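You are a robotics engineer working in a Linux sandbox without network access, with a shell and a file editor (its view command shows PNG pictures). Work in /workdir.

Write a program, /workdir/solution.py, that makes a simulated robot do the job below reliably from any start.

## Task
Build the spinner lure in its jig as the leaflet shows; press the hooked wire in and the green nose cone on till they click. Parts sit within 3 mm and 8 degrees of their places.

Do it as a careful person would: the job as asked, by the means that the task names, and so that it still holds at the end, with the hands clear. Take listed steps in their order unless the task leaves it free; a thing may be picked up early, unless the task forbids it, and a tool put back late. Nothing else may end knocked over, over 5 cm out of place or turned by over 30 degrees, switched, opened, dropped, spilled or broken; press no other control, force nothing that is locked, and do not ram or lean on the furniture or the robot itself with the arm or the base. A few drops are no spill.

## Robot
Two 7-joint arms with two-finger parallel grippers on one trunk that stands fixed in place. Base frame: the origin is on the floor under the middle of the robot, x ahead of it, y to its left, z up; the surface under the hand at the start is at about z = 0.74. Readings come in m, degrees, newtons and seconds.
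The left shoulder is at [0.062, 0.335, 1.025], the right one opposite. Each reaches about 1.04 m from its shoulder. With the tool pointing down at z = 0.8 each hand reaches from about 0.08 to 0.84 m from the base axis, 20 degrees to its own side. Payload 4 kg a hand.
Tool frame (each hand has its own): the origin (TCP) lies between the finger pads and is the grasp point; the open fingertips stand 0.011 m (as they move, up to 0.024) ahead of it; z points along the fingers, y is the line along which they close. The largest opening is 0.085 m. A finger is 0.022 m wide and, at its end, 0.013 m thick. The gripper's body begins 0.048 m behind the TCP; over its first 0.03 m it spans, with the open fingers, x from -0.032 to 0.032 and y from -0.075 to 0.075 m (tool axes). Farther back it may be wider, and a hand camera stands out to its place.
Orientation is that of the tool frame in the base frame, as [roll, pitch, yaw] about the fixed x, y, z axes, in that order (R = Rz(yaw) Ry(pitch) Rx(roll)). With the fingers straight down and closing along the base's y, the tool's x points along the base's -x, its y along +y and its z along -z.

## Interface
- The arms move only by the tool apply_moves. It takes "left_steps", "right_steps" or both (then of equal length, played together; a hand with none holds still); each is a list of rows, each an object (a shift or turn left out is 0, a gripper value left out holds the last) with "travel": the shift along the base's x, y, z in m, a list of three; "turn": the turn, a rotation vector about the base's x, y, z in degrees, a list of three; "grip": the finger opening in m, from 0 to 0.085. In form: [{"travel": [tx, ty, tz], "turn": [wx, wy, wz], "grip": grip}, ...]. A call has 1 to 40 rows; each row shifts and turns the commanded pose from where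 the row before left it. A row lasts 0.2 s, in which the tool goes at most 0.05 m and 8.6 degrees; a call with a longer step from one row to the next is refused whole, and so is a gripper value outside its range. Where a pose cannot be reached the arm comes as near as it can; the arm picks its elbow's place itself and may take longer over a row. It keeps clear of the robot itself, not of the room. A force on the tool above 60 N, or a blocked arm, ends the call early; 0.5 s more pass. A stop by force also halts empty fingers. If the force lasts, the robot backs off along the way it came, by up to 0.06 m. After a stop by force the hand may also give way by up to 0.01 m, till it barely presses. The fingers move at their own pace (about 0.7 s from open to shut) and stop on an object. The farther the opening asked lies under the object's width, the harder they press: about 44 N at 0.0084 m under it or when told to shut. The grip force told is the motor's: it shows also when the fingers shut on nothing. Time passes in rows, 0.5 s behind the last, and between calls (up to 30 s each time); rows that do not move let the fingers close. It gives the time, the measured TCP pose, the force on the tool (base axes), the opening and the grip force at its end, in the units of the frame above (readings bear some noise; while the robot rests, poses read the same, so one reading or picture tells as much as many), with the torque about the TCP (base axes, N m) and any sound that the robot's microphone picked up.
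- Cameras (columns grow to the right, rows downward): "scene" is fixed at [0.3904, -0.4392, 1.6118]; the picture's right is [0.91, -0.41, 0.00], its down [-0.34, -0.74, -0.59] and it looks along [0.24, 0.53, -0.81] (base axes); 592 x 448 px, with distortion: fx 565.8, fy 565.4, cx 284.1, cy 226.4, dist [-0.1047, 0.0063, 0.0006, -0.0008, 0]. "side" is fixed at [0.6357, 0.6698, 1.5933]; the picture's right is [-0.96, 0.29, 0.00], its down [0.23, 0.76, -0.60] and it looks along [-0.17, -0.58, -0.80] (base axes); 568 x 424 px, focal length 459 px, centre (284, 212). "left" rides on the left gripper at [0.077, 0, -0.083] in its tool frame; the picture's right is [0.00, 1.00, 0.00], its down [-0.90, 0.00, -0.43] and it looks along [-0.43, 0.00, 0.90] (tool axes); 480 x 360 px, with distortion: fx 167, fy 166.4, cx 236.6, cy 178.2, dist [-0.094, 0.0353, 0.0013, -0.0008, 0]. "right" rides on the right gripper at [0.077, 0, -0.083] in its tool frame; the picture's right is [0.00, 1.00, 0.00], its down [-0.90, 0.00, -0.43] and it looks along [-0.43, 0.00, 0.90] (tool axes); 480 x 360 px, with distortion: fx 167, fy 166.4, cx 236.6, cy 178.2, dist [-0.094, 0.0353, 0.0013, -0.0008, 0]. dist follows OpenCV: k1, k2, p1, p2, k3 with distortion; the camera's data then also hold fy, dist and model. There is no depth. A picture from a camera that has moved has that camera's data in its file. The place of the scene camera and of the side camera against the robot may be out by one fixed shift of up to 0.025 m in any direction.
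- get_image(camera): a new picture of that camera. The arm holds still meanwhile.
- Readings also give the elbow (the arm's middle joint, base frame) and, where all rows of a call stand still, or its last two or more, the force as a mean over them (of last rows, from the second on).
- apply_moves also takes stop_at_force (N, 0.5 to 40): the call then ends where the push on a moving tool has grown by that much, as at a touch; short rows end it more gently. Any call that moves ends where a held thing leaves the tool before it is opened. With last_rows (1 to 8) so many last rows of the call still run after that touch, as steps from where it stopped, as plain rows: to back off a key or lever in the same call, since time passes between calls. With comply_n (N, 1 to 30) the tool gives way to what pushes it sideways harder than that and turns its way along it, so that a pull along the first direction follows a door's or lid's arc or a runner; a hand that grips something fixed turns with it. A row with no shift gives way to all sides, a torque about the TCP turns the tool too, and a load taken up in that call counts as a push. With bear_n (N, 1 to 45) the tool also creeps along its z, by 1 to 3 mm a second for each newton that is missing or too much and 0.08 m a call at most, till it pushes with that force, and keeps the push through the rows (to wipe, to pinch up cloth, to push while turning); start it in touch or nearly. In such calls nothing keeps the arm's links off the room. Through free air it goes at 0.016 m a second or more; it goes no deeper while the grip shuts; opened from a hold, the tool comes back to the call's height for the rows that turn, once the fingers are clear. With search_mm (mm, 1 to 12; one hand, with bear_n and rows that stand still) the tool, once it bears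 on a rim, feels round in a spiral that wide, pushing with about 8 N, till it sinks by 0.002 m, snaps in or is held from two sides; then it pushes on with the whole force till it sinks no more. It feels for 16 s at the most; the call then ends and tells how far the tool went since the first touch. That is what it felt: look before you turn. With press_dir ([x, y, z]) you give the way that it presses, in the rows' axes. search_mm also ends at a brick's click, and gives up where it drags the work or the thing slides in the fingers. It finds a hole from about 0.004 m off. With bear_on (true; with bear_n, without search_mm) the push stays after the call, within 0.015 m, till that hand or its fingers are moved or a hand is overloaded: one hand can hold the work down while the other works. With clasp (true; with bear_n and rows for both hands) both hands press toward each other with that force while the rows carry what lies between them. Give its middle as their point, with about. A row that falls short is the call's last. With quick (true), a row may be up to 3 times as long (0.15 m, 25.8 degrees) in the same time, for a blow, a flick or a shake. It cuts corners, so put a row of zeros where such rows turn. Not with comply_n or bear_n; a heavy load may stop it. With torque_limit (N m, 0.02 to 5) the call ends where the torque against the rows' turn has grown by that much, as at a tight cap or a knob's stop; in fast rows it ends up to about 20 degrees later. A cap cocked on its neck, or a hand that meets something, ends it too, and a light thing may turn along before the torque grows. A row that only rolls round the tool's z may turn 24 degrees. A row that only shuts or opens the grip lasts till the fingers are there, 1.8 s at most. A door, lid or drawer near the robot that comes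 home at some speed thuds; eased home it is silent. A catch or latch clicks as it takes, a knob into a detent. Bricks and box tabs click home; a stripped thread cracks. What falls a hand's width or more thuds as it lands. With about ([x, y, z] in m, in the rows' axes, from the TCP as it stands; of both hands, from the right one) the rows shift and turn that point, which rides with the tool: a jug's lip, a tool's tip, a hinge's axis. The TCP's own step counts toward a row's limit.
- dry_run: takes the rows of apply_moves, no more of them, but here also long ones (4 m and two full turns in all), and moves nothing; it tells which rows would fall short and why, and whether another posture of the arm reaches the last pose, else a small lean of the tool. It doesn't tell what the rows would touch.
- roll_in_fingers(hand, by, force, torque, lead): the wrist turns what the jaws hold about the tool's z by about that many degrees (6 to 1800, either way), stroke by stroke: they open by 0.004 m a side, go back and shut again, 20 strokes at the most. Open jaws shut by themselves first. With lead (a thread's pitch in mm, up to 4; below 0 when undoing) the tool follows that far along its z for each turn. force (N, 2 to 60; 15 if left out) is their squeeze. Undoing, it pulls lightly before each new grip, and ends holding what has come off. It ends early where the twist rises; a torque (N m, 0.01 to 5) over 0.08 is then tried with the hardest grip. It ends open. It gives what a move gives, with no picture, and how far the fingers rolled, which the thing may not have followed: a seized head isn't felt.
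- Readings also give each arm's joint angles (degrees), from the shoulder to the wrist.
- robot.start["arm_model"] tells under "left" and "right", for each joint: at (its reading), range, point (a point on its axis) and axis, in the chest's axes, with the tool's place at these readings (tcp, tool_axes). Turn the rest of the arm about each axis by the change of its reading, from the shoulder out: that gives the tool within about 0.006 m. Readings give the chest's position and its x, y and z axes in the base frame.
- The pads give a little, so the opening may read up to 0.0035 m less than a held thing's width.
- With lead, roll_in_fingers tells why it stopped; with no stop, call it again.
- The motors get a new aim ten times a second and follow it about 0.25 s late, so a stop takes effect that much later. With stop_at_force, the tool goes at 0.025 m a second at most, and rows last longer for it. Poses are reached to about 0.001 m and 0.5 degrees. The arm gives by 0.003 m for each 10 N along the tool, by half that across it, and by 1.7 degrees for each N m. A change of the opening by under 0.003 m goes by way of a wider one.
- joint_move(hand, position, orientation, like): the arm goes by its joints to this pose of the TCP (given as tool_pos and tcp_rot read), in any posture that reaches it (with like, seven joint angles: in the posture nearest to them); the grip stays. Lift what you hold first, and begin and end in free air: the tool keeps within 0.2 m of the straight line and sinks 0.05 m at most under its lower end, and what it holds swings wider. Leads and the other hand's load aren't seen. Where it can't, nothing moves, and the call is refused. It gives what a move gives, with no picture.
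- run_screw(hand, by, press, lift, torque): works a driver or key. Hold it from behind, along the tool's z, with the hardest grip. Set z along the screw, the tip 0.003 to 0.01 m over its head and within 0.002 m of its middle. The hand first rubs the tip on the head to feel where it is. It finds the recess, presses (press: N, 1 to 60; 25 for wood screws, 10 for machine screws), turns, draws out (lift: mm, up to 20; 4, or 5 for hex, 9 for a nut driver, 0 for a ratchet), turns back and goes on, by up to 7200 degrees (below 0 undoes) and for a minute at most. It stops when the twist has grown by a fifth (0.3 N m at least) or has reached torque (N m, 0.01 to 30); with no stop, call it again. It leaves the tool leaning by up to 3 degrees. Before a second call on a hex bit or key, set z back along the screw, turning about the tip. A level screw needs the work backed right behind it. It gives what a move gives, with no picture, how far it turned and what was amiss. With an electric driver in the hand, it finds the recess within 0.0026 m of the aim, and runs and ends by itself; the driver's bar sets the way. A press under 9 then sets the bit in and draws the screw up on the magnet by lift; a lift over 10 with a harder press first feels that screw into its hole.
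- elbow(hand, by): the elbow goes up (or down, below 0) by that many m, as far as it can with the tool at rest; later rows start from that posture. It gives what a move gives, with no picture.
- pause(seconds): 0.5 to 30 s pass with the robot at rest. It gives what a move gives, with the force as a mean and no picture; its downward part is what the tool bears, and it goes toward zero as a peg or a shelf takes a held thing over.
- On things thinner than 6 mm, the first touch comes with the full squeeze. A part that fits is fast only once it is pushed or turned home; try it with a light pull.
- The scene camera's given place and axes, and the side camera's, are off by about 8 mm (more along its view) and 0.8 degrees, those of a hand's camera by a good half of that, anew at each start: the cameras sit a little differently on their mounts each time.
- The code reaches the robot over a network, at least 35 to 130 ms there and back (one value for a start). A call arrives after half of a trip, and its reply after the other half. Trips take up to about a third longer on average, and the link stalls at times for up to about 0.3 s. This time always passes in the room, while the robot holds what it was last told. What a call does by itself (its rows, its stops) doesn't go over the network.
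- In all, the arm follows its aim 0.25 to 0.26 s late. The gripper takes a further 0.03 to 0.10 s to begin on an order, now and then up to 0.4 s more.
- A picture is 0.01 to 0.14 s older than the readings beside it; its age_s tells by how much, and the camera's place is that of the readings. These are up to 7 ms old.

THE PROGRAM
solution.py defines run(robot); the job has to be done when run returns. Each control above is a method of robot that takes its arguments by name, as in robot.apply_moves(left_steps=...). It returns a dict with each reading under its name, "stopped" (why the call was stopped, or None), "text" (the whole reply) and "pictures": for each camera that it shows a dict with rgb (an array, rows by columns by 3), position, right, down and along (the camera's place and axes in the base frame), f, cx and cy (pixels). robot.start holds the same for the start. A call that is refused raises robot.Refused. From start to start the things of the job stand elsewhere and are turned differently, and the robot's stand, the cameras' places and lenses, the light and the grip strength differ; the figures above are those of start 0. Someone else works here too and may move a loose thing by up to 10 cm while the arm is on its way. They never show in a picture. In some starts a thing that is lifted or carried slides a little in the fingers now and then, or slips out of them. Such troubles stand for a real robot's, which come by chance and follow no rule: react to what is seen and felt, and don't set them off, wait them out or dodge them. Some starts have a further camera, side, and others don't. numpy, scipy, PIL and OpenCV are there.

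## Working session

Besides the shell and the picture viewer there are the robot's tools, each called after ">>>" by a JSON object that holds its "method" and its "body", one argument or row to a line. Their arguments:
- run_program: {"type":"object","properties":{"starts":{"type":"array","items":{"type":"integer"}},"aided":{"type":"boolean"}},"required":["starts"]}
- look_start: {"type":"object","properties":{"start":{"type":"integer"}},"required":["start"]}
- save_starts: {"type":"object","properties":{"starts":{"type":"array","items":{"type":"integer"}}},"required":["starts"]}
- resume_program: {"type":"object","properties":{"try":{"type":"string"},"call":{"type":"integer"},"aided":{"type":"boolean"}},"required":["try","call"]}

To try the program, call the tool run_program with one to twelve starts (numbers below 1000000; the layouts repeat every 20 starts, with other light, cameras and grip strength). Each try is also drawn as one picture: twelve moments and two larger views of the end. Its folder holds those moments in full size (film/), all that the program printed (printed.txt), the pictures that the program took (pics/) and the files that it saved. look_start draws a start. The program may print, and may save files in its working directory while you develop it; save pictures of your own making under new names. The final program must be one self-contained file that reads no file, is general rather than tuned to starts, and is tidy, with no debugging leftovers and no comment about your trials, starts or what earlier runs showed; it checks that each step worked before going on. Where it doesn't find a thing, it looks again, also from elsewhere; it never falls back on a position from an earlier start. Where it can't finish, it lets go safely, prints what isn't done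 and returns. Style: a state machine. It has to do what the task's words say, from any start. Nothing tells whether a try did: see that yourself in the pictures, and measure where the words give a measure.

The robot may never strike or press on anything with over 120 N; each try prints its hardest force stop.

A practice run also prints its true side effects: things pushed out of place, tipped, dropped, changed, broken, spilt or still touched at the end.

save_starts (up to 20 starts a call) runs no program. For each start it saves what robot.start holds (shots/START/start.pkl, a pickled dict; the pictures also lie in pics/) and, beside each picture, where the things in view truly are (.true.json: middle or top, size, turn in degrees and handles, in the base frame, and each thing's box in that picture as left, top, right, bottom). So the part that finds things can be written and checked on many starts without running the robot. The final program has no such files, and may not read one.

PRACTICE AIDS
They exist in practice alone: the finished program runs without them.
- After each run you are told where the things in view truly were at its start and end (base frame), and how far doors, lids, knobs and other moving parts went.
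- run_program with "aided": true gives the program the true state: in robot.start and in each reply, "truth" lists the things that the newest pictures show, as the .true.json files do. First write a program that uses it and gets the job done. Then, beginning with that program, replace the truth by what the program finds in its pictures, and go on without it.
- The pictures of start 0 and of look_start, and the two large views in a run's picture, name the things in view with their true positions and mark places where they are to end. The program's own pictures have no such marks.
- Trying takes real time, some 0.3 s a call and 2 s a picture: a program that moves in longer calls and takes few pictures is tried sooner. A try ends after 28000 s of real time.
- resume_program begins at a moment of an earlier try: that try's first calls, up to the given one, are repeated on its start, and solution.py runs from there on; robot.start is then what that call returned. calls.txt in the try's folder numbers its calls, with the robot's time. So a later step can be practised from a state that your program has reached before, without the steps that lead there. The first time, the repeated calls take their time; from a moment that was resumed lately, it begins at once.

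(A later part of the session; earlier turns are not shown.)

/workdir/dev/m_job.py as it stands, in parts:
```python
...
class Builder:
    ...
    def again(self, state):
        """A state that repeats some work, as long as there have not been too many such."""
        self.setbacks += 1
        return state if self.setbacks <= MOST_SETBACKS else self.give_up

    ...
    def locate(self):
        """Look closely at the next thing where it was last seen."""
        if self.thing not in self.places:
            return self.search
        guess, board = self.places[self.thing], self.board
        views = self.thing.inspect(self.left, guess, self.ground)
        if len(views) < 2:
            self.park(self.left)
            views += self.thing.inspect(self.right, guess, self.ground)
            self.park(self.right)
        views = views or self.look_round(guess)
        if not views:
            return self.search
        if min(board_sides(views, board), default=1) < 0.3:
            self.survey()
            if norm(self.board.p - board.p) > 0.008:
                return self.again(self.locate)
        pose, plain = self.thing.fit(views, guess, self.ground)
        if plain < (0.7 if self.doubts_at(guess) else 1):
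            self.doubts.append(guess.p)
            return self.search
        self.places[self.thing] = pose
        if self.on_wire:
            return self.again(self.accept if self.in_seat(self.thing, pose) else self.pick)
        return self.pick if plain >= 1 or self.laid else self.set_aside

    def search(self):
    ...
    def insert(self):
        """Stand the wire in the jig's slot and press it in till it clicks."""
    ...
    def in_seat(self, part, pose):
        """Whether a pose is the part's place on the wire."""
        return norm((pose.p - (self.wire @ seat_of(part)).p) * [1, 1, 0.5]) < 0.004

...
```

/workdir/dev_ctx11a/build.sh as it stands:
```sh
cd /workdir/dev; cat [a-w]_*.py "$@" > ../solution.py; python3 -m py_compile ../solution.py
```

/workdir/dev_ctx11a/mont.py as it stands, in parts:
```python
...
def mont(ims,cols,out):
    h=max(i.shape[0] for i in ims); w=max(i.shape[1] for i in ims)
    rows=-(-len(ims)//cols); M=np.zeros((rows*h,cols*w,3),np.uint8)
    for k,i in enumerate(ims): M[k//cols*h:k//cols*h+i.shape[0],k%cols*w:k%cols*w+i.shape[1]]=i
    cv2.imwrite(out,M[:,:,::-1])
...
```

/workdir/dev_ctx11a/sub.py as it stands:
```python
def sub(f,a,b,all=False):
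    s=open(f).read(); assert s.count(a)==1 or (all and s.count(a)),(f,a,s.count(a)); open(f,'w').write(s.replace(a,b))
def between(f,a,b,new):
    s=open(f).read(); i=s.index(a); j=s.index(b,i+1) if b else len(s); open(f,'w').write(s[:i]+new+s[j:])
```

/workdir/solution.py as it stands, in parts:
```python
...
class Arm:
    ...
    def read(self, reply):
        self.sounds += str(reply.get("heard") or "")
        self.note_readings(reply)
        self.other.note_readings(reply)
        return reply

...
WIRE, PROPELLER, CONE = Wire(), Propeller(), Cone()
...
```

```bash
cd /workdir/dev; python3 - <<'EOF'
exec(open('/workdir/dev/sub.py').read())
sub('m_job.py',"""        if self.on_wire:
            return self.again(self.accept if self.in_seat(self.thing, pose) else self.pick)
""","""        if self.on_wire:
            sits = self.in_seat(self.thing, pose) and (self.thing is not CONE or self.clicked)
            return self.again(self.accept if sits else self.pick)
""")
EOF
sh build.sh; awk 'length>120' [a-w]_*.py; wc -l ../solution.py; grep -n "truth\|open(\|pickle\|INJECT" ../solution.py; cp -r /workdir/dev /workdir/dev_ctx12a; cp ../solution.py ../final_v2.py; cat a_base.py
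```

```text
2673 ../solution.py
"""Builds the spinner lure in its jig: hooked wire, skirt, body, red bead, propeller, yellow bead, nose cone.

Everything is found with the two hand cameras. The left hand picks each thing up. It hands the wire to the
right hand, which presses it into the jig, and it threads the parts on while the right camera watches.
Builder, at the end of the file, is the state machine; what comes before it is geometry, motion planning,
the fitting of shapes to pictures, and grasps. Lengths are in metres and angles in degrees.
"""
import contextlib
import copy
import itertools

import cv2
import numpy as np
from scipy import ndimage
from scipy.optimize import least_squares
from scipy.spatial.transform import Rotation

MM = 0.001
EX, EY, UP = np.eye(3)


class Trouble(Exception):
    """A step did not work; the state machine decides how to go on."""


class NoWay(Trouble):
    """An arm has no free way to a pose, and stands in free air."""


# ------------------------------------------------------------------ geometry

def unit(v):
    v = np.asarray(v, float)
    return v / np.maximum(np.linalg.norm(v, axis=-1, keepdims=True), 1e-12)


def norm(v):
    return np.linalg.norm(v, axis=-1)


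def turn(axis, degrees):
    return Rotation.from_rotvec(unit(axis) * np.radians(degrees)).as_matrix()


def rotvec(v):
    return cv2.Rodrigues(np.asarray(v, float))[0]


def turn_between(start, end):
    """The rotation vector, in degrees, that takes one orientation to another."""
    return Rotation.from_matrix(end @ start.T).as_rotvec(degrees=True)


def angle(a, b):
    return np.degrees(np.arccos(np.clip(np.sum(unit(a) * unit(b), -1), -1, 1)))


def swing(a, b):
    """The smallest rotation that takes direction a to direction b."""
    axis = np.cross(a, b)
    return turn(axis if norm(axis) > 1e-9 else across(a), angle(a, b))


def across(v):
    """Some direction at right angles to v."""
    return unit(np.cross(v, EX if abs(unit(v)[0]) < 0.8 else EY))


def level(heading):
    """The level direction at a heading, counted from x toward y."""
    return np.array([np.cos(np.radians(heading)), np.sin(np.radians(heading)), 0.0])


def bearing(heading, slant):
    """The direction that leans from straight up toward a heading."""
    return level(heading) * np.sin(np.radians(slant)) + UP * np.cos(np.radians(slant))


def heading_of(v):
    return np.degrees(np.arctan2(v[1], v[0]))


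def frame(z, x):
    """Axes with this z, and with x as near as may be to the one given."""
    z = unit(z)
    y = unit(np.cross(z, x))
    return np.column_stack([np.cross(y, z), y, z])


def leaning(heading, tilt):
    """Tool axes with the fingers leaning toward a heading and the camera on that side."""
    return turn(UP, heading) @ turn(EY, -tilt) @ np.diag([1.0, -1.0, -1.0])


class Pose:
    """A place p and axes R. out() takes points out of its frame, and into() into it."""

    def __init__(self, p, R=None):
        self.p = np.array(p, float)
        self.R = np.eye(3) if R is None else np.array(R, float)

    def __matmul__(self, other):
        return Pose(self.out(other.p), self.R @ other.R)

    def inv(self):
        return Pose(-self.p @ self.R, self.R.T)

    def out(self, points):
        return np.asarray(points) @ self.R.T + self.p

    def into(self, points):
        return (np.asarray(points) - self.p) @ self.R

    def moved(self, shift):
        return Pose(self.p + shift, self.R)

    def nudged(self, step):
        """Shifted and turned about its own origin, both along the outer axes."""
        return Pose(self.p + step[:3], rotvec(step[3:6]) @ self.R)

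    @property
    def x(self):
        return self.R[:, 0]

    @property
    def y(self):
        return self.R[:, 1]

    @property
    def z(self):
        return self.R[:, 2]
```

>>> {"method": "run_program", "body": {
  "starts": [212,213,214,215,216,217,218,219,225,231,220,221]
}}

```text
start 212: the program ran to its end; ended at 713 s after 436 calls; force stops 0; side effects: none; picture: runs/050_start212/film.png
truly, at the start (base frame, m): lure skirt middle [0.392, 0.151, 0.762], turned 139.0 degrees; brass lure body middle [0.502, -0.063, 0.754], turned -162.0 degrees; red bead middle [0.424, -0.058, 0.756], turned 144.0 degrees; lure propeller middle [0.435, 0.273, 0.747], turned 164.0 degrees; yellow bead middle [0.506, 0.235, 0.746], turned 113.0 degrees; hooked wire middle [0.277, 0.207, 0.75], turned -100.0 degrees; nose cone middle [0.5, 0.028, 0.754], turned -94.0 degrees; lure parts board middle [0.356, 0.07, 0.761], turned -92.0 degrees; lure jig middle [0.36, -0.265, 0.766], turned -90.0 degrees; lure leaflet middle [0.705, -0.032, 0.873], turned -76.0 degrees
truly, at the end (base frame, m): lure skirt middle [0.36, -0.252, 0.837], turned 154.0 degrees; brass lure body middle [0.36, -0.252, 0.864], turned -145.0 degrees; red bead middle [0.36, -0.252, 0.885], turned 160.0 degrees; lure propeller middle [0.361, -0.252, 0.9], turned -90.0 degrees; yellow bead middle [0.36, -0.252, 0.913], turned 112.0 degrees; hooked wire middle [0.36, -0.263, 0.843], turned -91.0 degrees; nose cone middle [0.36, -0.252, 0.935], turned -89.0 degrees; blue beaded hook middle [0.362, -0.576, 0.756], turned -96.0 degrees; red beaded hook middle [0.459, -0.562, 0.756], turned -76.0 degrees; yellow beaded hook middle [0.277, -0.558, 0.756], turned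 -82.0 degrees; blue rig braid middle [0.37, -0.678, 0.75]; rig parts board middle [0.37, -0.675, 0.747], turned -90.0 degrees; red rig braid middle [0.458, -0.669, 0.75]; yellow rig braid middle [0.29, -0.663, 0.75]; yellow lead weight middle [0.296, -0.747, 0.757], turned -104.0 degrees; lure jig middle [0.36, -0.265, 0.766], turned -90.0 degrees
The hooked wire is in place.
Setback: the orange skirt no longer lies where it was seen.
The orange skirt is in place.
The brass body is in place.
The red bead is in place.
The propeller is in place.
The yellow bead is in place.
The nose cone is in place.
The lure is built.

start 213: the program ran to its end; ended at 996 s after 566 calls; force stops 0; side effects: none; picture: runs/050_start213/film.png
truly, at the start (base frame, m): lure skirt middle [0.389, 0.264, 0.762], turned -14.0 degrees; brass lure body middle [0.464, 0.176, 0.763], turned 57.0 degrees; red bead middle [0.444, 0.256, 0.756], turned 89.0 degrees; lure propeller middle [0.362, 0.161, 0.756], turned 161.0 degrees; yellow bead middle [0.225, 0.196, 0.746], turned -150.0 degrees; hooked wire middle [0.537, 0.058, 0.743], turned 0.0 degrees; nose cone middle [0.458, 0.386, 0.754], turned 16.0 degrees; lure jig middle [0.36, -0.165, 0.766], turned -90.0 degrees; lure parts board middle [0.37, 0.195, 0.761], turned -90.0 degrees; lure leaflet middle [0.729, -0.065, 0.873], turned -84.0 degrees
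truly, at the end (base frame, m): lure skirt middle [0.361, -0.151, 0.837], turned 0.0 degrees; brass lure body middle [0.362, -0.15, 0.864], turned 74.0 degrees; red bead middle [0.362, -0.15, 0.885], turned -106.0 degrees; lure propeller middle [0.362, -0.15, 0.9], turned -92.0 degrees; yellow bead middle [0.362, -0.151, 0.913], turned -47.0 degrees; hooked wire middle [0.361, -0.162, 0.843], turned -90.0 degrees; nose cone middle [0.361, -0.151, 0.935], turned 90.0 degrees; blue beaded hook middle [0.362, -0.476, 0.756], turned -96.0 degrees; red beaded hook middle [0.459, -0.462, 0.756], turned -76.0 degrees; yellow beaded hook middle [0.277, -0.458, 0.756], turned -82.0 degrees; blue rig braid middle [0.371, -0.578, 0.75]; rig parts board middle [0.37, -0.575, 0.747], turned -90.0 degrees; yellow rig braid middle [0.291, -0.563, 0.75]; red rig braid middle [0.458, -0.569, 0.75]; yellow lead weight middle [0.296, -0.647, 0.757], turned -104.0 degrees; lure jig middle [0.361, -0.164, 0.766], turned -90.0 degrees
Setback: the left arm was stopped: stopped (left hand): the held thing left the tool; the commanded pose is now the measured one.
The hooked wire is in place.
The orange skirt is in place.
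The brass body is in place.
Setback: the red bead has left the left hand.
The red bead is in place.
The propeller is in place.
The yellow bead is in place.
The nose cone is in place.
The lure is built.

start 214: the program ran to its end; ended at 850 s after 486 calls; force stops 0; side effects: none; picture: runs/050_start214/film.png
truly, at the start (base frame, m): lure skirt middle [0.267, 0.228, 0.753], turned -77.0 degrees; brass lure body middle [0.373, 0.29, 0.754], turned -34.0 degrees; red bead middle [0.608, 0.212, 0.747], turned 85.0 degrees; lure propeller middle [0.383, -0.073, 0.749], turned 73.0 degrees; yellow bead middle [0.496, -0.083, 0.746], turned 18.0 degrees; hooked wire middle [0.282, 0.083, 0.747], turned 99.0 degrees; nose cone middle [0.497, 0.253, 0.763], turned -157.0 degrees; lure leaflet middle [0.684, -0.051, 0.873], turned -90.0 degrees; lure jig middle [0.41, -0.265, 0.766], turned -90.0 degrees; lure parts board middle [0.42, 0.095, 0.761], turned -90.0 degrees
truly, at the end (base frame, m): lure skirt middle [0.411, -0.251, 0.837], turned 18.0 degrees; brass lure body middle [0.411, -0.25, 0.864], turned -43.0 degrees; red bead middle [0.411, -0.25, 0.885], turned 77.0 degrees; lure propeller middle [0.411, -0.251, 0.9], turned 91.0 degrees; yellow bead middle [0.411, -0.251, 0.913], turned 34.0 degrees; hooked wire middle [0.411, -0.262, 0.843], turned -89.0 degrees; nose cone middle [0.411, -0.251, 0.935], turned -87.0 degrees; blue beaded hook middle [0.413, -0.576, 0.756], turned -96.0 degrees; yellow beaded hook middle [0.327, -0.558, 0.756], turned -82.0 degrees; red beaded hook middle [0.509, -0.562, 0.756], turned -76.0 degrees; yellow rig braid middle [0.341, -0.663, 0.75]; blue rig braid middle [0.421, -0.678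, 0.75]; rig parts board middle [0.42, -0.675, 0.747], turned -90.0 degrees; yellow lead weight middle [0.346, -0.747, 0.757], turned -104.0 degrees; lure jig middle [0.411, -0.264, 0.766], turned -88.0 degrees; lure parts board middle [0.42, 0.095, 0.761], turned -90.0 degrees
The hooked wire is in place.
The orange skirt is in place.
Setback: the brass body has left the left hand.
The brass body is in place.
The red bead is in place.
The propeller is in place.
The yellow bead is in place.
The nose cone is in place.
The lure is built.

start 215: the program ran to its end; ended at 664 s after 401 calls; force stops 0; side effects: none; picture: runs/050_start215/film.png
truly, at the start (base frame, m): lure skirt middle [0.504, -0.063, 0.753], turned 113.0 degrees; brass lure body middle [0.415, 0.037, 0.763], turned -32.0 degrees; red bead middle [0.276, 0.08, 0.756], turned -148.0 degrees; lure propeller middle [0.477, 0.123, 0.747], turned 55.0 degrees; yellow bead middle [0.23, 0.24, 0.755], turned -81.0 degrees; hooked wire middle [0.432, 0.279, 0.747], turned -38.0 degrees; nose cone middle [0.487, 0.045, 0.754], turned 42.0 degrees; lure leaflet middle [0.648, -0.096, 0.873], turned -88.0 degrees; lure jig middle [0.36, -0.265, 0.766], turned -90.0 degrees; lure parts board middle [0.33, 0.105, 0.761], turned -90.0 degrees
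truly, at the end (base frame, m): lure skirt middle [0.36, -0.251, 0.837], turned 52.0 degrees; brass lure body middle [0.361, -0.251, 0.864], turned -3.0 degrees; red bead middle [0.361, -0.251, 0.885], turned -75.0 degrees; lure propeller middle [0.361, -0.251, 0.9], turned 90.0 degrees; yellow bead middle [0.36, -0.252, 0.913], turned 21.0 degrees; hooked wire middle [0.36, -0.263, 0.843], turned -90.0 degrees; nose cone middle [0.36, -0.251, 0.935], turned -90.0 degrees; blue beaded hook middle [0.363, -0.576, 0.756], turned -96.0 degrees; red beaded hook middle [0.459, -0.562, 0.756], turned -76.0 degrees; yellow beaded hook middle [0.277, -0.558, 0.756], turned -82.0 degrees; blue rig braid middle [0.371, -0.678, 0.75]; rig parts board middle [0.37, -0.675, 0.747], turned -90.0 degrees; red rig braid middle [0.458, -0.669, 0.75]; yellow rig braid middle [0.291, -0.663, 0.75]; yellow lead weight middle [0.296, -0.747, 0.757], turned -104.0 degrees; lure jig middle [0.36, -0.265, 0.766], turned -90.0 degrees
The hooked wire is in place.
The orange skirt is in place.
The brass body is in place.
The red bead is in place.
The propeller is in place.
The yellow bead is in place.
The nose cone is in place.
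The lure is built.

start 216: the program ran to its end; ended at 910 s after 544 calls; force stops 0; side effects: none; picture: runs/050_start216/film.png
truly, at the start (base frame, m): lure skirt middle [0.226, 0.252, 0.753], turned -114.0 degrees; brass lure body middle [0.51, 0.001, 0.754], turned 39.0 degrees; red bead middle [0.274, 0.326, 0.747], turned 94.0 degrees; lure propeller middle [0.52, 0.059, 0.747], turned 76.0 degrees; yellow bead middle [0.349, 0.033, 0.755], turned -65.0 degrees; hooked wire middle [0.252, 0.052, 0.75], turned 105.0 degrees; nose cone middle [0.383, 0.008, 0.763], turned -135.0 degrees; lure jig middle [0.36, -0.215, 0.766], turned -90.0 degrees; red beaded hook middle [0.459, -0.512, 0.756], turned -76.0 degrees; blue beaded hook middle [0.362, -0.526, 0.756], turned -96.0 degrees; lure parts board middle [0.37, 0.145, 0.761], turned -90.0 degrees; red rig braid middle [0.458, -0.619, 0.75]; yellow beaded hook middle [0.277, -0.508, 0.756], turned -82.0 degrees; rig parts board middle [0.37, -0.625, 0.747], turned -90.0 degrees; blue rig braid middle [0.37, -0.628, 0.75]; lure leaflet middle [0.698, 0.081, 0.873], turned -75.0 degrees
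truly, at the end (base frame, m): lure skirt middle [0.361, -0.201, 0.837], turned 28.0 degrees; brass lure body middle [0.36, -0.201, 0.864], turned 74.0 degrees; red bead middle [0.36, -0.201, 0.885], turned -166.0 degrees; lure propeller middle [0.36, -0.201, 0.9], turned 89.0 degrees; yellow bead middle [0.36, -0.201, 0.913], turned 167.0 degrees; hooked wire middle [0.36, -0.212, 0.843], turned -90.0 degrees; nose cone middle [0.36, -0.201, 0.935], turned -84.0 degrees; blue beaded hook middle [0.362, -0.526, 0.756], turned -96.0 degrees; red beaded hook middle [0.459, -0.512, 0.756], turned -76.0 degrees; yellow beaded hook middle [0.277, -0.508, 0.756], turned -82.0 degrees; blue rig braid middle [0.37, -0.628, 0.75]; rig parts board middle [0.37, -0.625, 0.747], turned -90.0 degrees; red rig braid middle [0.458, -0.619, 0.75]; yellow rig braid middle [0.29, -0.613, 0.75]; yellow lead weight middle [0.296, -0.697, 0.757], turned -104.0 degrees; lure jig middle [0.36, -0.214, 0.766], turned -90.0 degrees
The hooked wire is in place.
Setback: the left arm was stopped: stopped (left hand): the held thing left the tool; the commanded pose is now the measured one.
The orange skirt is in place.
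The brass body is in place.
Setback: the red bead has left the left hand.
The red bead is in place.
The propeller is in place.
Setback: the left arm was stopped: stopped (left hand): the held thing left the tool; the commanded pose is now the measured one.
The yellow bead is in place.
The nose cone is in place.
The lure is built.

start 217: the program ran to its end; ended at 664 s after 409 calls; force stops 0; side effects: none; picture: runs/050_start217/film.png
truly, at the start (base frame, m): lure skirt middle [0.661, 0.038, 0.762], turned -82.0 degrees; brass lure body middle [0.409, -0.104, 0.754], turned 129.0 degrees; red bead middle [0.481, -0.026, 0.756], turned -138.0 degrees; lure propeller middle [0.362, 0.057, 0.747], turned 163.0 degrees; yellow bead middle [0.595, 0.251, 0.746], turned -179.0 degrees; hooked wire middle [0.464, 0.042, 0.75], turned -59.0 degrees; nose cone middle [0.652, 0.092, 0.763], turned -112.0 degrees; lure jig middle [0.51, -0.315, 0.766], turned -90.0 degrees; lure parts board middle [0.552, 0.057, 0.761], turned -84.0 degrees
truly, at the end (base frame, m): lure skirt middle [0.511, -0.301, 0.837], turned -82.0 degrees; brass lure body middle [0.511, -0.301, 0.864], turned 172.0 degrees; red bead middle [0.511, -0.301, 0.885], turned -102.0 degrees; lure propeller middle [0.511, -0.301, 0.9], turned -87.0 degrees; yellow bead middle [0.511, -0.301, 0.913], turned -165.0 degrees; hooked wire middle [0.511, -0.312, 0.843], turned -89.0 degrees; nose cone middle [0.511, -0.301, 0.935], turned -90.0 degrees; yellow beaded hook middle [0.427, -0.608, 0.756], turned -82.0 degrees; blue beaded hook middle [0.513, -0.625, 0.756], turned -96.0 degrees; yellow rig braid middle [0.441, -0.713, 0.75]; blue rig braid middle [0.521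, -0.728, 0.75]; rig parts board middle [0.52, -0.725, 0.747], turned -90.0 degrees; red beaded hook middle [0.609, -0.612, 0.756], turned -76.0 degrees; yellow lead weight middle [0.446, -0.797, 0.757], turned -104.0 degrees; red rig braid middle [0.608, -0.719, 0.75]; lure jig middle [0.511, -0.314, 0.766], turned -89.0 degrees
The hooked wire is in place.
The orange skirt is in place.
The brass body is in place.
The red bead is in place.
The propeller is in place.
The yellow bead is in place.
The nose cone is in place.
The lure is built.

start 218: the program ran to its end; ended at 707 s after 428 calls; force stops 0; side effects: none; picture: runs/050_start218/film.png
truly, at the start (base frame, m): lure skirt middle [0.449, -0.081, 0.762], turned 48.0 degrees; brass lure body middle [0.553, -0.156, 0.754], turned 135.0 degrees; red bead middle [0.588, -0.104, 0.749], turned 80.0 degrees; lure propeller middle [0.562, 0.196, 0.756], turned 152.0 degrees; yellow bead middle [0.498, 0.006, 0.755], turned -82.0 degrees; hooked wire middle [0.647, 0.158, 0.743], turned 164.0 degrees; nose cone middle [0.499, 0.09, 0.763], turned 146.0 degrees; lure jig middle [0.51, -0.315, 0.766], turned -90.0 degrees; lure parts board middle [0.459, 0.038, 0.761], turned -90.0 degrees; lure leaflet middle [0.782, -0.276, 0.873], turned -107.0 degrees
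truly, at the end (base frame, m): lure skirt middle [0.51, -0.302, 0.837], turned 78.0 degrees; brass lure body middle [0.51, -0.302, 0.864], turned 150.0 degrees; red bead middle [0.511, -0.302, 0.885], turned 154.0 degrees; lure propeller middle [0.51, -0.302, 0.9], turned 91.0 degrees; yellow bead middle [0.51, -0.301, 0.913], turned -50.0 degrees; hooked wire middle [0.51, -0.313, 0.843], turned -91.0 degrees; nose cone middle [0.51, -0.302, 0.935], turned 90.0 degrees; yellow beaded hook middle [0.427, -0.608, 0.756], turned -82.0 degrees; blue beaded hook middle [0.513, -0.625, 0.756], turned -96.0 degrees; yellow rig braid middle [0.441, -0.713, 0.75]; blue rig braid middle [0.521, -0.728, 0.75]; rig parts board middle [0.52, -0.725, 0.747], turned -90.0 degrees; red beaded hook middle [0.609, -0.612, 0.756], turned -76.0 degrees; yellow lead weight middle [0.446, -0.797, 0.757], turned -104.0 degrees; lure parts board middle [0.459, 0.038, 0.761], turned -90.0 degrees; red rig braid middle [0.608, -0.719, 0.75]
The hooked wire is in place.
The orange skirt is in place.
The brass body is in place.
The red bead is in place.
The propeller is in place.
The yellow bead is in place.
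The nose cone is in place.
The lure is built.

start 219: the program ran to its end; ended at 1048 s after 569 calls; force stops 0; side effects: none; picture: runs/050_start219/film.png
truly, at the start (base frame, m): lure skirt middle [0.404, -0.03, 0.753], turned 84.0 degrees; brass lure body middle [0.489, 0.201, 0.763], turned 36.0 degrees; red bead middle [0.554, 0.159, 0.747], turned 45.0 degrees; lure propeller middle [0.624, 0.205, 0.747], turned -1.0 degrees; yellow bead middle [0.425, 0.021, 0.755], turned -152.0 degrees; hooked wire middle [0.315, 0.063, 0.749], turned 164.0 degrees; nose cone middle [0.256, 0.078, 0.754], turned 146.0 degrees; lure jig middle [0.41, -0.215, 0.766], turned -90.0 degrees; lure parts board middle [0.42, 0.145, 0.761], turned -90.0 degrees; lure leaflet middle [0.765, -0.039, 0.873], turned -95.0 degrees
truly, at the end (base frame, m): lure skirt middle [0.41, -0.202, 0.837], turned 101.0 degrees; brass lure body middle [0.411, -0.202, 0.864], turned 72.0 degrees; red bead middle [0.411, -0.202, 0.885], turned -78.0 degrees; lure propeller middle [0.41, -0.202, 0.9], turned -91.0 degrees; yellow bead middle [0.41, -0.202, 0.913], turned -125.0 degrees; hooked wire middle [0.41, -0.213, 0.843], turned -90.0 degrees; nose cone middle [0.41, -0.202, 0.935], turned 93.0 degrees; blue beaded hook middle [0.412, -0.526, 0.756], turned -96.0 degrees; yellow beaded hook middle [0.327, -0.508, 0.756], turned -82.0 degrees; red beaded hook middle [0.509, -0.512, 0.756], turned -76.0 degrees; yellow rig braid middle [0.341, -0.613, 0.75]; blue rig braid middle [0.421, -0.628, 0.75]; rig parts board middle [0.42, -0.625, 0.747], turned -90.0 degrees; red rig braid middle [0.508, -0.619, 0.75]; yellow lead weight middle [0.346, -0.697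, 0.757], turned -104.0 degrees; lure jig middle [0.41, -0.215, 0.766], turned -90.0 degrees
The hooked wire is in place.
The orange skirt is in place.
Setback: the brass body has left the left hand.
Setback: the brass body has left the left hand.
The brass body is in place.
The red bead is in place.
The propeller is in place.
The yellow bead is in place.
Setback: the left arm was stopped: stopped (left hand): the held thing left the tool; the commanded pose is now the measured one.
The nose cone is in place.
The lure is built.

start 225: the program ran to its end; ended at 870 s after 508 calls; force stops 0; side effects: none; picture: runs/050_start225/film.png
truly, at the start (base frame, m): lure skirt middle [0.312, 0.182, 0.762], turned -126.0 degrees; brass lure body middle [0.536, -0.003, 0.754], turned 161.0 degrees; red bead middle [0.562, 0.155, 0.747], turned -139.0 degrees; lure propeller middle [0.453, 0.021, 0.747], turned 157.0 degrees; yellow bead middle [0.338, 0.395, 0.746], turned -105.0 degrees; hooked wire middle [0.515, 0.375, 0.743], turned 85.0 degrees; nose cone middle [0.378, 0.081, 0.763], turned -142.0 degrees; lure jig middle [0.41, -0.165, 0.766], turned -90.0 degrees; lure parts board middle [0.42, 0.195, 0.761], turned -90.0 degrees; lure leaflet middle [0.738, 0.035, 0.873], turned -78.0 degrees
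truly, at the end (base frame, m): lure skirt middle [0.411, -0.151, 0.837], turned -67.0 degrees; brass lure body middle [0.41, -0.151, 0.864], turned 76.0 degrees; red bead middle [0.411, -0.151, 0.885], turned -166.0 degrees; lure propeller middle [0.41, -0.151, 0.9], turned -90.0 degrees; yellow bead middle [0.411, -0.151, 0.913], turned -75.0 degrees; hooked wire middle [0.411, -0.162, 0.843], turned -87.0 degrees; nose cone middle [0.41, -0.151, 0.935], turned -88.0 degrees; blue beaded hook middle [0.412, -0.476, 0.756], turned -96.0 degrees; yellow beaded hook middle [0.327, -0.458, 0.756], turned -82.0 degrees; red beaded hook middle [0.509, -0.462, 0.756], turned -76.0 degrees; yellow rig braid middle [0.341, -0.563, 0.75]; blue rig braid middle [0.421, -0.578, 0.75]; rig parts board middle [0.42, -0.575, 0.747], turned -90.0 degrees; yellow lead weight middle [0.346, -0.647, 0.757], turned -104.0 degrees; lure jig middle [0.411, -0.164, 0.766], turned -89.0 degrees; lure parts board middle [0.42, 0.195, 0.761], turned -90.0 degrees
The hooked wire is in place.
The orange skirt is in place.
Setback: the left arm was stopped: stopped (left hand): the held thing left the tool; the commanded pose is now the measured one.
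The brass body is in place.
The red bead is in place.
The propeller is in place.
The yellow bead is in place.
The nose cone is in place.
The lure is built.

start 231: the program ran to its end; ended at 728 s after 376 calls; force stops 0; side effects: none; picture: runs/050_start231/film.png
truly, at the start (base frame, m): lure skirt middle [0.593, 0.202, 0.753], turned -178.0 degrees; brass lure body middle [0.28, 0.266, 0.754], turned 154.0 degrees; red bead middle [0.351, 0.178, 0.757], turned 11.0 degrees; lure propeller middle [0.52, 0.124, 0.756], turned 168.0 degrees; yellow bead middle [0.522, -0.028, 0.748], turned 69.0 degrees; hooked wire middle [0.408, -0.016, 0.748], turned 111.0 degrees; nose cone middle [0.391, 0.055, 0.763], turned 36.0 degrees; lure jig middle [0.41, -0.215, 0.766], turned -90.0 degrees; lure parts board middle [0.42, 0.145, 0.761], turned -90.0 degrees; lure leaflet middle [0.758, 0.029, 0.873], turned -79.0 degrees; red beaded hook middle [0.509, -0.512, 0.756], turned -76.0 degrees; blue beaded hook middle [0.412, -0.526, 0.756], turned -96.0 degrees
truly, at the end (base frame, m): 
The hooked wire is in place.
The orange skirt is in place.
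The brass body is in place.
Setback: the red bead has left the left hand.
Setback: the red bead is not to be seen.
Setback: the red bead is not to be seen.
Setback: the red bead is not to be seen.
Setback: the red bead is not to be seen.
Not done: fitting the red bead, fitting the propeller, fitting the yellow bead, fitting the nose cone.

start 220: the program ran to its end; ended at 739 s after 453 calls; force stops 0; side effects: none; picture: runs/050_start220/film.png
truly, at the start (base frame, m): lure skirt middle [0.514, 0.304, 0.762], turned -109.0 degrees; brass lure body middle [0.547, 0.376, 0.763], turned 143.0 degrees; red bead middle [0.463, 0.43, 0.747], turned 51.0 degrees; lure propeller middle [0.577, 0.426, 0.747], turned -157.0 degrees; yellow bead middle [0.542, 0.058, 0.746], turned -83.0 degrees; hooked wire middle [0.404, 0.323, 0.75], turned 66.0 degrees; nose cone middle [0.669, 0.253, 0.754], turned -156.0 degrees; lure parts board middle [0.52, 0.245, 0.761], turned -90.0 degrees; lure jig middle [0.51, -0.115, 0.766], turned -90.0 degrees
truly, at the end (base frame, m): lure skirt middle [0.51, -0.102, 0.837], turned -108.0 degrees; brass lure body middle [0.51, -0.102, 0.864], turned 102.0 degrees; red bead middle [0.51, -0.102, 0.885], turned 51.0 degrees; lure propeller middle [0.51, -0.102, 0.9], turned 91.0 degrees; yellow bead middle [0.51, -0.102, 0.913], turned -68.0 degrees; hooked wire middle [0.51, -0.113, 0.843], turned -90.0 degrees; nose cone middle [0.51, -0.102, 0.935], turned 93.0 degrees; yellow beaded hook middle [0.427, -0.408, 0.756], turned -82.0 degrees; blue beaded hook middle [0.512, -0.426, 0.756], turned -96.0 degrees; yellow rig braid middle [0.44, -0.513, 0.75]; blue rig braid middle [0.52, -0.528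, 0.75]; rig parts board middle [0.52, -0.525, 0.747], turned -90.0 degrees; red beaded hook middle [0.609, -0.412, 0.756], turned -76.0 degrees; yellow lead weight middle [0.446, -0.597, 0.757], turned -104.0 degrees; red rig braid middle [0.608, -0.519, 0.75]; lure jig middle [0.51, -0.115, 0.766], turned -90.0 degrees
The hooked wire is in place.
The orange skirt is in place.
The brass body is in place.
The red bead is in place.
Setback: the propeller no longer lies where it was seen.
The propeller is in place.
The yellow bead is in place.
The nose cone is in place.
The lure is built.

start 221: the program ran to its end; ended at 733 s after 427 calls; force stops 0; side effects: none; picture: runs/050_start221/film.png
truly, at the start (base frame, m): lure skirt middle [0.314, 0.326, 0.762], turned -31.0 degrees; brass lure body middle [0.373, 0.26, 0.763], turned 177.0 degrees; red bead middle [0.5, 0.006, 0.747], turned 163.0 degrees; lure propeller middle [0.362, 0.011, 0.747], turned -167.0 degrees; yellow bead middle [0.49, 0.275, 0.746], turned 77.0 degrees; hooked wire middle [0.592, 0.219, 0.743], turned -100.0 degrees; nose cone middle [0.3, 0.251, 0.763], turned 173.0 degrees; lure jig middle [0.36, -0.165, 0.766], turned -90.0 degrees; lure parts board middle [0.332, 0.212, 0.761], turned -83.0 degrees; lure leaflet middle [0.709, -0.085, 0.873], turned -93.0 degrees
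truly, at the end (base frame, m): lure skirt middle [0.359, -0.152, 0.837], turned 14.0 degrees; brass lure body middle [0.36, -0.152, 0.864], turned -166.0 degrees; red bead middle [0.36, -0.152, 0.885], turned 144.0 degrees; lure propeller middle [0.36, -0.152, 0.9], turned -88.0 degrees; yellow bead middle [0.36, -0.152, 0.913], turned 76.0 degrees; hooked wire middle [0.36, -0.163, 0.843], turned -88.0 degrees; nose cone middle [0.36, -0.152, 0.935], turned -89.0 degrees; blue beaded hook middle [0.362, -0.476, 0.756], turned -96.0 degrees; red beaded hook middle [0.459, -0.462, 0.756], turned -76.0 degrees; yellow beaded hook middle [0.277, -0.458, 0.756], turned -82.0 degrees; blue rig braid middle [0.371, -0.578, 0.75]; rig parts board middle [0.37, -0.575, 0.747], turned -90.0 degrees; yellow rig braid middle [0.291, -0.563, 0.75]; red rig braid middle [0.458, -0.569, 0.75]; yellow lead weight middle [0.296, -0.647, 0.757], turned -104.0 degrees; lure jig middle [0.36, -0.165, 0.766], turned -90.0 degrees
The hooked wire is in place.
The orange skirt is in place.
The brass body is in place.
The red bead is in place.
The propeller is in place.
The yellow bead is in place.
The nose cone is in place.
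The lure is built.
```

View /workdir/runs/050_start231/film.png

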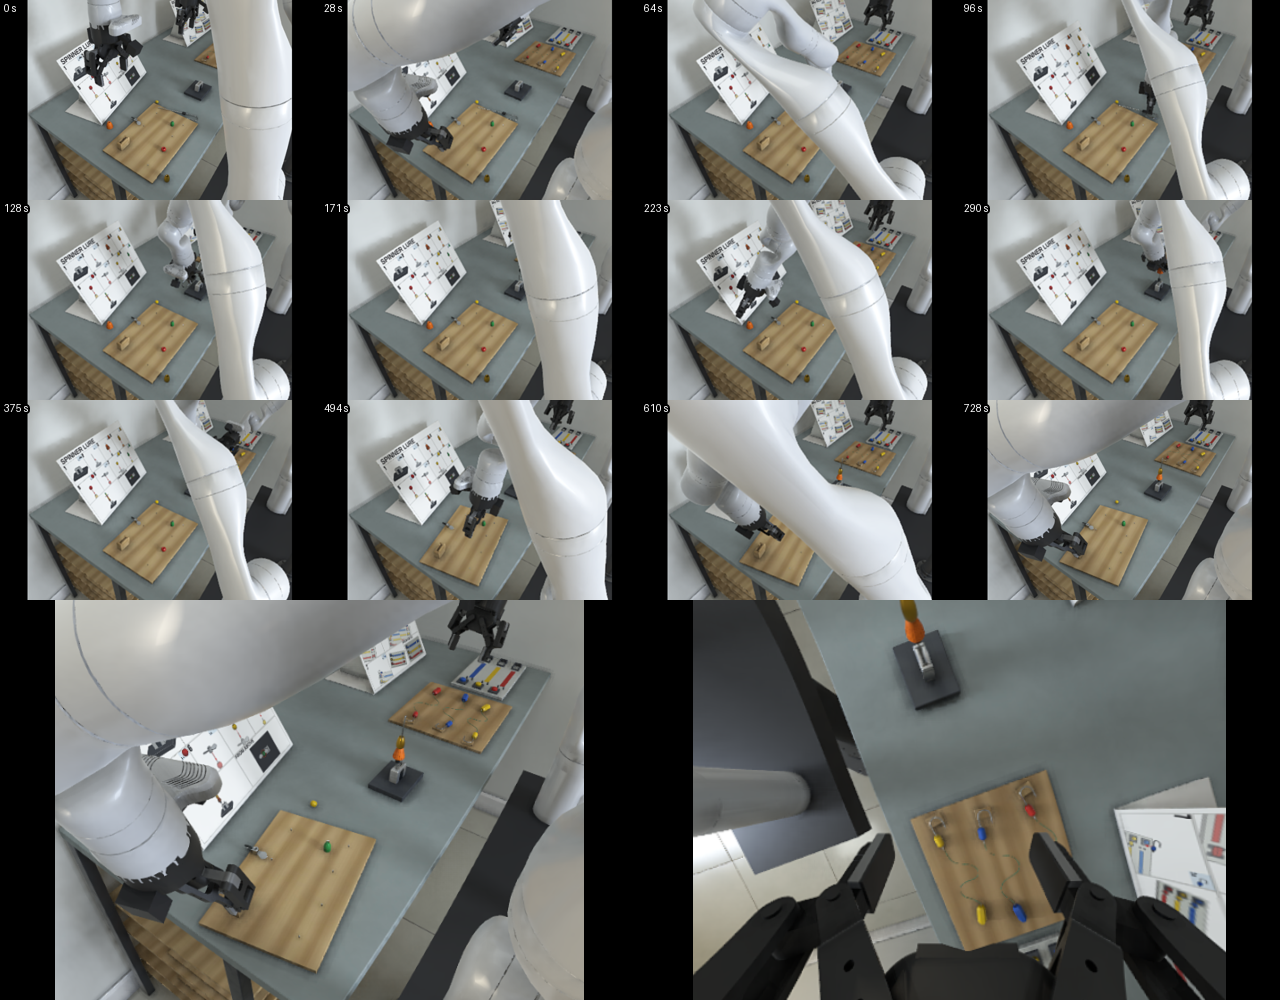

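```bash
cd /workdir/runs/050_start231; ls . film; ls pics | grep png | wc -l; sed -n '165,260p' calls.txt | cut -c1-230; cat /workdir/dev/pj.py.txt; cat /workdir/dev/off.py
```

```text
.:
calls.txt
film
film.png
pics
printed.txt
solution.py

film:
00_0s.png
01_28s.png
02_64s.png
03_96s.png
04_128s.png
05_171s.png
06_223s.png
07_290s.png
08_375s.png
09_494s.png
10_610s.png
11_728s.png
105
165 322.6 s get_image
166 324.1 s apply_moves
167 326.7 s joint_move
168 328.3 s joint_move
169 328.4 s get_image
170 330.8 s apply_moves
171 331.6 s apply_moves
172 332.4 s apply_moves
173 333.1 s apply_moves
174 333.9 s apply_moves
175 335.5 s apply_moves
176 336.7 s apply_moves
177 338.5 s apply_moves
178 340.3 s apply_moves
179 341.2 s apply_moves
180 343.5 s joint_move
181 345.9 s joint_move
182 347.3 s joint_move
183 349.6 s joint_move
184 350.6 s joint_move
185 351.4 s apply_moves
186 352.1 s apply_moves
187 352.9 s apply_moves
188 355.8 s joint_move
189 355.9 s get_image
190 358.7 s joint_move
191 358.8 s get_image
192 358.8 s get_image
193 359.8 s apply_moves
194 360.6 s apply_moves
195 361.3 s apply_moves
196 362.1 s apply_moves
197 374.7 s apply_moves
198 375.5 s apply_moves
199 376.5 s apply_moves
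200 377.8 s apply_moves
201 378.8 s apply_moves
202 378.9 s get_image
203 379.0 s get_image
204 381.7 s joint_move
205 382.9 s apply_moves
206 385.6 s joint_move
207 387.8 s joint_move
208 387.9 s get_image
209 391.4 s joint_move
210 393.9 s joint_move
211 394.0 s get_image
212 395.6 s apply_moves
213 398.3 s joint_move
214 400.3 s joint_move
215 400.4 s get_image
216 402.8 s apply_moves
217 403.6 s apply_moves
218 404.4 s apply_moves
219 405.2 s apply_moves
220 406.0 s apply_moves
221 407.6 s apply_moves
222 408.8 s apply_moves
223 410.5 s apply_moves
224 411.3 s apply_moves
225 413.1 s apply_moves
226 417.6 s joint_move
227 421.9 s joint_move
228 424.0 s apply_moves
229 426.2 s apply_moves
230 430.7 s apply_moves
231 431.7 s apply_moves
232 436.2 s joint_move
233 440.4 s joint_move
234 441.4 s apply_moves
235 442.5 s apply_moves
236 445.9 s joint_move
237 447.3 s apply_moves
238 452.9 s joint_move
239 452.9 s get_image
240 458.0 s joint_move
241 458.1 s get_image
242 460.4 s joint_move
243 460.5 s get_image
244 468.9 s joint_move
245 468.9 s get_image
246 475.7 s joint_move
247 475.8 s get_image
248 479.9 s joint_move
249 483.6 s joint_move
250 483.7 s get_image
251 485.4 s joint_move
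252 485.4 s get_image
253 487.3 s joint_move
254 487.4 s get_image
255 491.9 s joint_move
256 492.0 s get_image
257 494.1 s joint_move
258 494.1 s get_image
259 505.7 s joint_move
260 505.8 s get_image
exec(open('/workdir/dev/off.py').read())
from PIL import Image
class JView(View):
    "a view from a saved picture of a plain run (nominal camera place, no masks)"
        j=json.load(open(path[:-4]+'.json')); j['rgb']=np.array(Image.open(path).convert('RGB'))
        a=FakeArm(path.split('_')[-1][:-4]); cam=Pose(j['position'],frame(j['along'],j['right'])); a.pose=cam@LENS.inv(); a.gap=WIDEST; a.oth=(np.array([[9,9,9,.01]]),[])
        View.__init__(s,j,a); s.name=os.path.basename(path)[:-4]
def jviews(d,lo,hi):
    fs=sorted(glob.glob('/workdir/runs/%s/pics/*.png'%d),key=lambda f:int(os.path.basename(f).split('_')[0]))
    return [JView(f) for f in fs if lo<=int(os.path.basename(f).split('_')[0])<=hi and f[-8:-4] in('left','ight')]
def lab(im,t): cv2.putText(im,t,(2,12),0,.45,(255,255,0),1); return im
import pickle,glob,os,sys,time; sys.path.insert(0,"/workdir/dev")
from mont import mont
import mont as M
for f in sorted(glob.glob('/workdir/dev/[a-w]_*.py'))+['/workdir/dev/xdev.py']: exec(compile(open(f).read(),f,'exec'))
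class FakeArm:
    def __init__(s,side): s.side=side; s.lens=LENS; s.other=s; s.oth=None; s.room=Room(.74)
    def shape(s): return s.oth
def read_pose(r,o): return Pose(r[o+'_tool_pos'],Rotation.from_euler('xyz',r[o+'_tcp_rot'],degrees=True).as_matrix())
def views(d,idx=None,arms=None):
    d=sorted(glob.glob('/workdir/runs/'+d+'*'))[0]
    arms=arms or {s:FakeArm(s) for s in ('left','right')}; out=[]
    fs=sorted(glob.glob(d+'/p[0-9]*.pkl'))
    for i,f in enumerate(fs):
        if idx is not None and i not in idx: continue
        p=pickle.load(open(f,'rb')); a=arms.get(p['cam'])
        if a is not None:
            r=p['read']; a.pose=Pose(r[a.side+'_tool_pos'],Rotation.from_euler('xyz',r[a.side+'_tcp_rot'],degrees=True).as_matrix()); a.gap=r[a.side+'_finger_gap']
            o='left' if a.side=='right' else 'right'; hb=hand_balls(r[o+'_finger_gap']); mi,ha=finger_boxes(r[o+'_finger_gap']); a.oth=(balls_at(read_pose(r,o),hb[4:]),[(read_pose(r,o)@Pose(m),ha+.0012) for m in mi])
        v=View(p,a); v.tag=p['tag']; v.truth=p['truth']; v.cam=p['cam']; v.read=p['read']; v.i=i; v.age=p.get('age_s'); out.append(v)
    return out
def crop(v,P,half,out=300,gain=None,pts=(),img=None):
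    "half in metres round P"
    uv=v.project(np.array(P,float)); hp=half*v.focal[0]/max(v.camera.into(np.array(P,float))[2],0.02)
    s=out/(2*hp); A=np.array([[s,0,out/2-s*uv[0]],[0,s,out/2-s*uv[1]]])
    im=cv2.warpAffine(v.rgb if img is None else img,A,(out,out),flags=cv2.INTER_CUBIC)
    if gain is None: gain=150/max(np.percentile(v.rgb.max(-1),70),30)
    im=np.ascontiguousarray(np.clip(im*gain,0,255).astype(np.uint8))
    if im.ndim==2: im=np.dstack([im]*3).copy()
    for k,Q in enumerate(pts):
        Q=np.atleast_2d(Q); q=v.project(Q) if Q.shape[1]==3 else Q
        for a in q*s+A[:,2]:
            if np.all(np.abs(a)<1e4): cv2.circle(im,(int(a[0]*16),int(a[1]*16)),12,[(255,0,255),(0,255,255),(0,255,0),(255,255,0)][k%4],-1,cv2.LINE_AA,4)
    return im
def data(d):
    "views of a run, with lenses calibrated on the board (cached)"
    V=views(d); p=sorted(glob.glob('/workdir/runs/'+d+'*'))[0]+'/lens.pkl'
    if os.path.exists(p): C=pickle.load(open(p,'rb'))
    else:
        C={}; t=V[-1].truth['lure parts board']
        for s in ('left','right'):
            W=[v for v in V if v.cam==s and v.tag in('start','rcal','survey')]
            top,mad=calibrate(W[0].arm,W,Pose([*t['centre'][:2],.749],turn(UP,t['yaw']+90)))
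            C[s]=(W[0].arm.lens.p,W[0].arm.lens.R); print(d,s,'mad %.3f'%mad)
        pickle.dump(C,open(p,'wb'))
    for v in V:
        if v.arm:
            v.arm.lens=Pose(*C[v.cam])
            if 'lure leaflet' in V[-1].truth and not v.arm.room.screens: leaflet_box(v.arm.room,'leaflet',truth_leaflet(V[-1].truth))
    return V
RUNS=[os.path.basename(d) for d in sorted(glob.glob('/workdir/runs/007*'))]
import json
def shot(n):
    s=pickle.load(open('/workdir/shots/%d/start.pkl'%n,'rb')); T={}
    for f in glob.glob('/workdir/shots/%d/pics/*.true.json'%n):
        for t in json.load(open(f))['things']: T[t['name']]=t
    class Rb: start=s
    room=Room(.74); L,R=Arm(Rb,'left',room),Arm(Rb,'right',room); L.other,R.other=R,L
    L.view,R.view=View(s['pictures']['left'],L),View(s['pictures']['right'],R)
    return s,T,room,L,R
exec(open('/workdir/dev/xjob.py').read())
def job(d):
    "views of a Builder run with its lenses and room"
    V=views(d); dd=sorted(glob.glob('/workdir/runs/'+d+'*'))[0]; S=pickle.load(open(sorted(glob.glob(dd+'/s0*.pkl'))[-1],'rb'))
    for v in V:
        v.arm.lens=unpk(S['arms'][v.cam=='right'])['lens']; v.arm.room.boxes,v.arm.room.screens=unpk(S['room'])
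    return V
def snap(d,c): return pickle.load(open(sorted(glob.glob('/workdir/runs/'+d+'*'))[0]+'/s%04d.pkl'%c,'rb'))
class FakeRobot:
    class Refused(Exception): pass
    def __init__(s,start): s.start=start; s.r=dict(start); s.r['stopped']=None; s.moves=[]
    def joint_move(s,hand,position,like,orientation):
        print('   jm',hand,np.round(position,3),np.round(like)); s.r=dict(s.r); s.r[hand+'_tool_pos']=position; s.r[hand+'_tcp_rot']=orientation; s.r[hand+'_joint angles']=like; return s.r
    def apply_moves(s,**k): print('   rows',k); return s.r
    def get_image(s,camera): return s.start
def builder(d,c,read=None):
    "a Builder at snapshot c of a run, with the arms at the readings given"
    dd=sorted(glob.glob('/workdir/runs/'+d+'*'))[0]; s=pickle.load(open(dd+'/start.pkl','rb')); S=snap(d,c)
    if read is None and 'read' in S: read=S['read']
    b=Builder(FakeRobot({**s,**(read or {})})); b.__dict__.update(unpk(S['b'])); b.room.boxes,b.room.screens=unpk(S['room'])
    if b.ground: b.ground.board,b.ground.jig,b.ground.doubts=b.board,b.jig,b.doubts
    for a,A in zip(b.arms,S['arms']):
        a.__dict__.update(unpk(A)); g=a.gap; a.gap=WIDEST; a.open_view=View(s['pictures'][a.side],a); a.gap=g
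    return b,S['truth']
```

```bash
cd /workdir/runs/050_start231; ls pics | grep png | tr '\n' ' '; cat /workdir/dev/mont.py
```

```text
000_left.png 000_right.png 000_scene.png 000_side.png 001_left.png 002_right.png 004_left.png 007_right.png 011_right.png 014_right.png 016_right.png 021_left.png 024_left.png 026_left.png 030_left.png 033_left.png 036_left.png 042_left.png 049_left.png 070_left.png 071_right.png 073_right.png 101_left.png 109_left.png 110_right.png 132_left.png 137_left.png 142_left.png 168_right.png 170_right.png 171_left.png 183_right.png 184_left.png 192_left.png 195_left.png 200_left.png 221_right.png 223_right.png 224_left.png 235_right.png 236_left.png 241_left.png 244_left.png 249_left.png 275_left.png 277_left.png 279_left.png 282_left.png 284_left.png 287_left.png 289_left.png 291_left.png 293_left.png 296_left.png 298_left.png 300_left.png 302_left.png 304_left.png 306_left.png 310_left.png 314_right.png 316_right.png 318_right.png 321_left.png 323_left.png 326_left.png 328_left.png 330_left.png 332_left.png 334_left.png 336_left.png 339_left.png 341_left.png 344_left.png 348_right.png 350_right.png 352_right.png 355_left.png 358_left.png 360_left.png 362_left.png 364_left.png 366_left.png 368_left.png 370_left.png 372_left.png 375_left.png 378_left.png 382_right.png 384_right.png 386_right.png 389_left.png 391_left.png 393_left.png 395_left.png 398_left.png 400_left.png 402_left.png 404_left.png 406_left.png 408_left.png 411_left.png 416_right.png 418_right.png 420_right.png import sys,pickle,cv2,numpy as np
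def mont(ims,cols,out):
    h=max(i.shape[0] for i in ims); w=max(i.shape[1] for i in ims)
    rows=-(-len(ims)//cols); M=np.zeros((rows*h,cols*w,3),np.uint8)
    for k,i in enumerate(ims): M[k//cols*h:k//cols*h+i.shape[0],k%cols*w:k%cols*w+i.shape[1]]=i
    cv2.imwrite(out,M[:,:,::-1])
def project(p,P):
    P=np.atleast_2d(P)-p['position']; z=P@p['along']; x=P@p['right']/z; y=P@p['down']/z
    k1,k2,p1,p2,k3=p.get('dist',np.zeros(5)); r=x*x+y*y; g=1+r*(k1+r*(k2+r*k3))
    return np.stack([p['f']*(x*g+2*p1*x*y+p2*(r+2*x*x))+p['cx'],p.get('fy',p['f'])*(y*g+p1*(r+2*y*y)+2*p2*x*y)+p['cy']],-1)
def crop(p,uv,half,out=400,gain=1):
    s=out/(2*half); M=np.array([[s,0,out/2-s*uv[0]],[0,s,out/2-s*uv[1]]])
    return np.clip(cv2.warpAffine(p['rgb'],M,(out,out),flags=cv2.INTER_CUBIC)*float(gain),0,255).astype(np.uint8)
def load(d,i): return pickle.load(open(f'{d}/p{i:03d}.pkl','rb'))
```

View /workdir/runs/050_start231/film/09_494s.png

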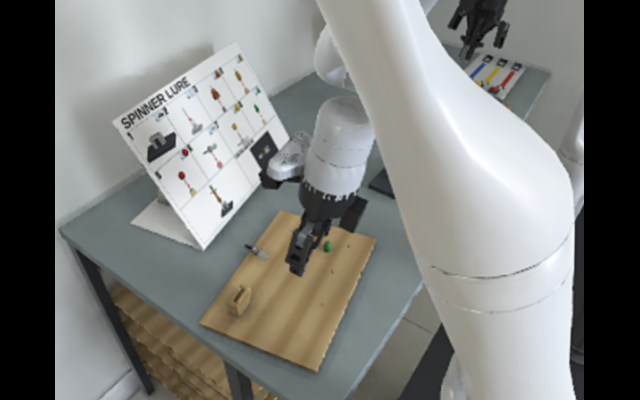

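```bash
cd /workdir/runs/050_start231; python3 - <<'EOF'
import sys; sys.path.insert(0,'/workdir/dev')
from mont import mont
import cv2,numpy as np
from PIL import Image
ims=[]
for n in '241_left 244_left 249_left 275_left 277_left 279_left 282_left 284_left 287_left 289_left 291_left 293_left'.split():
    im=np.array(Image.open('pics/%s.png'%n).convert('RGB')); cv2.putText(im,n,(2,12),0,.45,(255,255,0),1); ims.append(im)
mont(ims,3,'/tmp/m.png')
EOF
sed -n '1,3p' calls.txt; cat printed.txt
```

```text
1 0.1 s get_image
2 0.1 s get_image
3 4.4 s joint_move
The hooked wire is in place.
The orange skirt is in place.
The brass body is in place.
Setback: the red bead has left the left hand.
Setback: the red bead is not to be seen.
Setback: the red bead is not to be seen.
Setback: the red bead is not to be seen.
Setback: the red bead is not to be seen.
Not done: fitting the red bead, fitting the propeller, fitting the yellow bead, fitting the nose cone.
```

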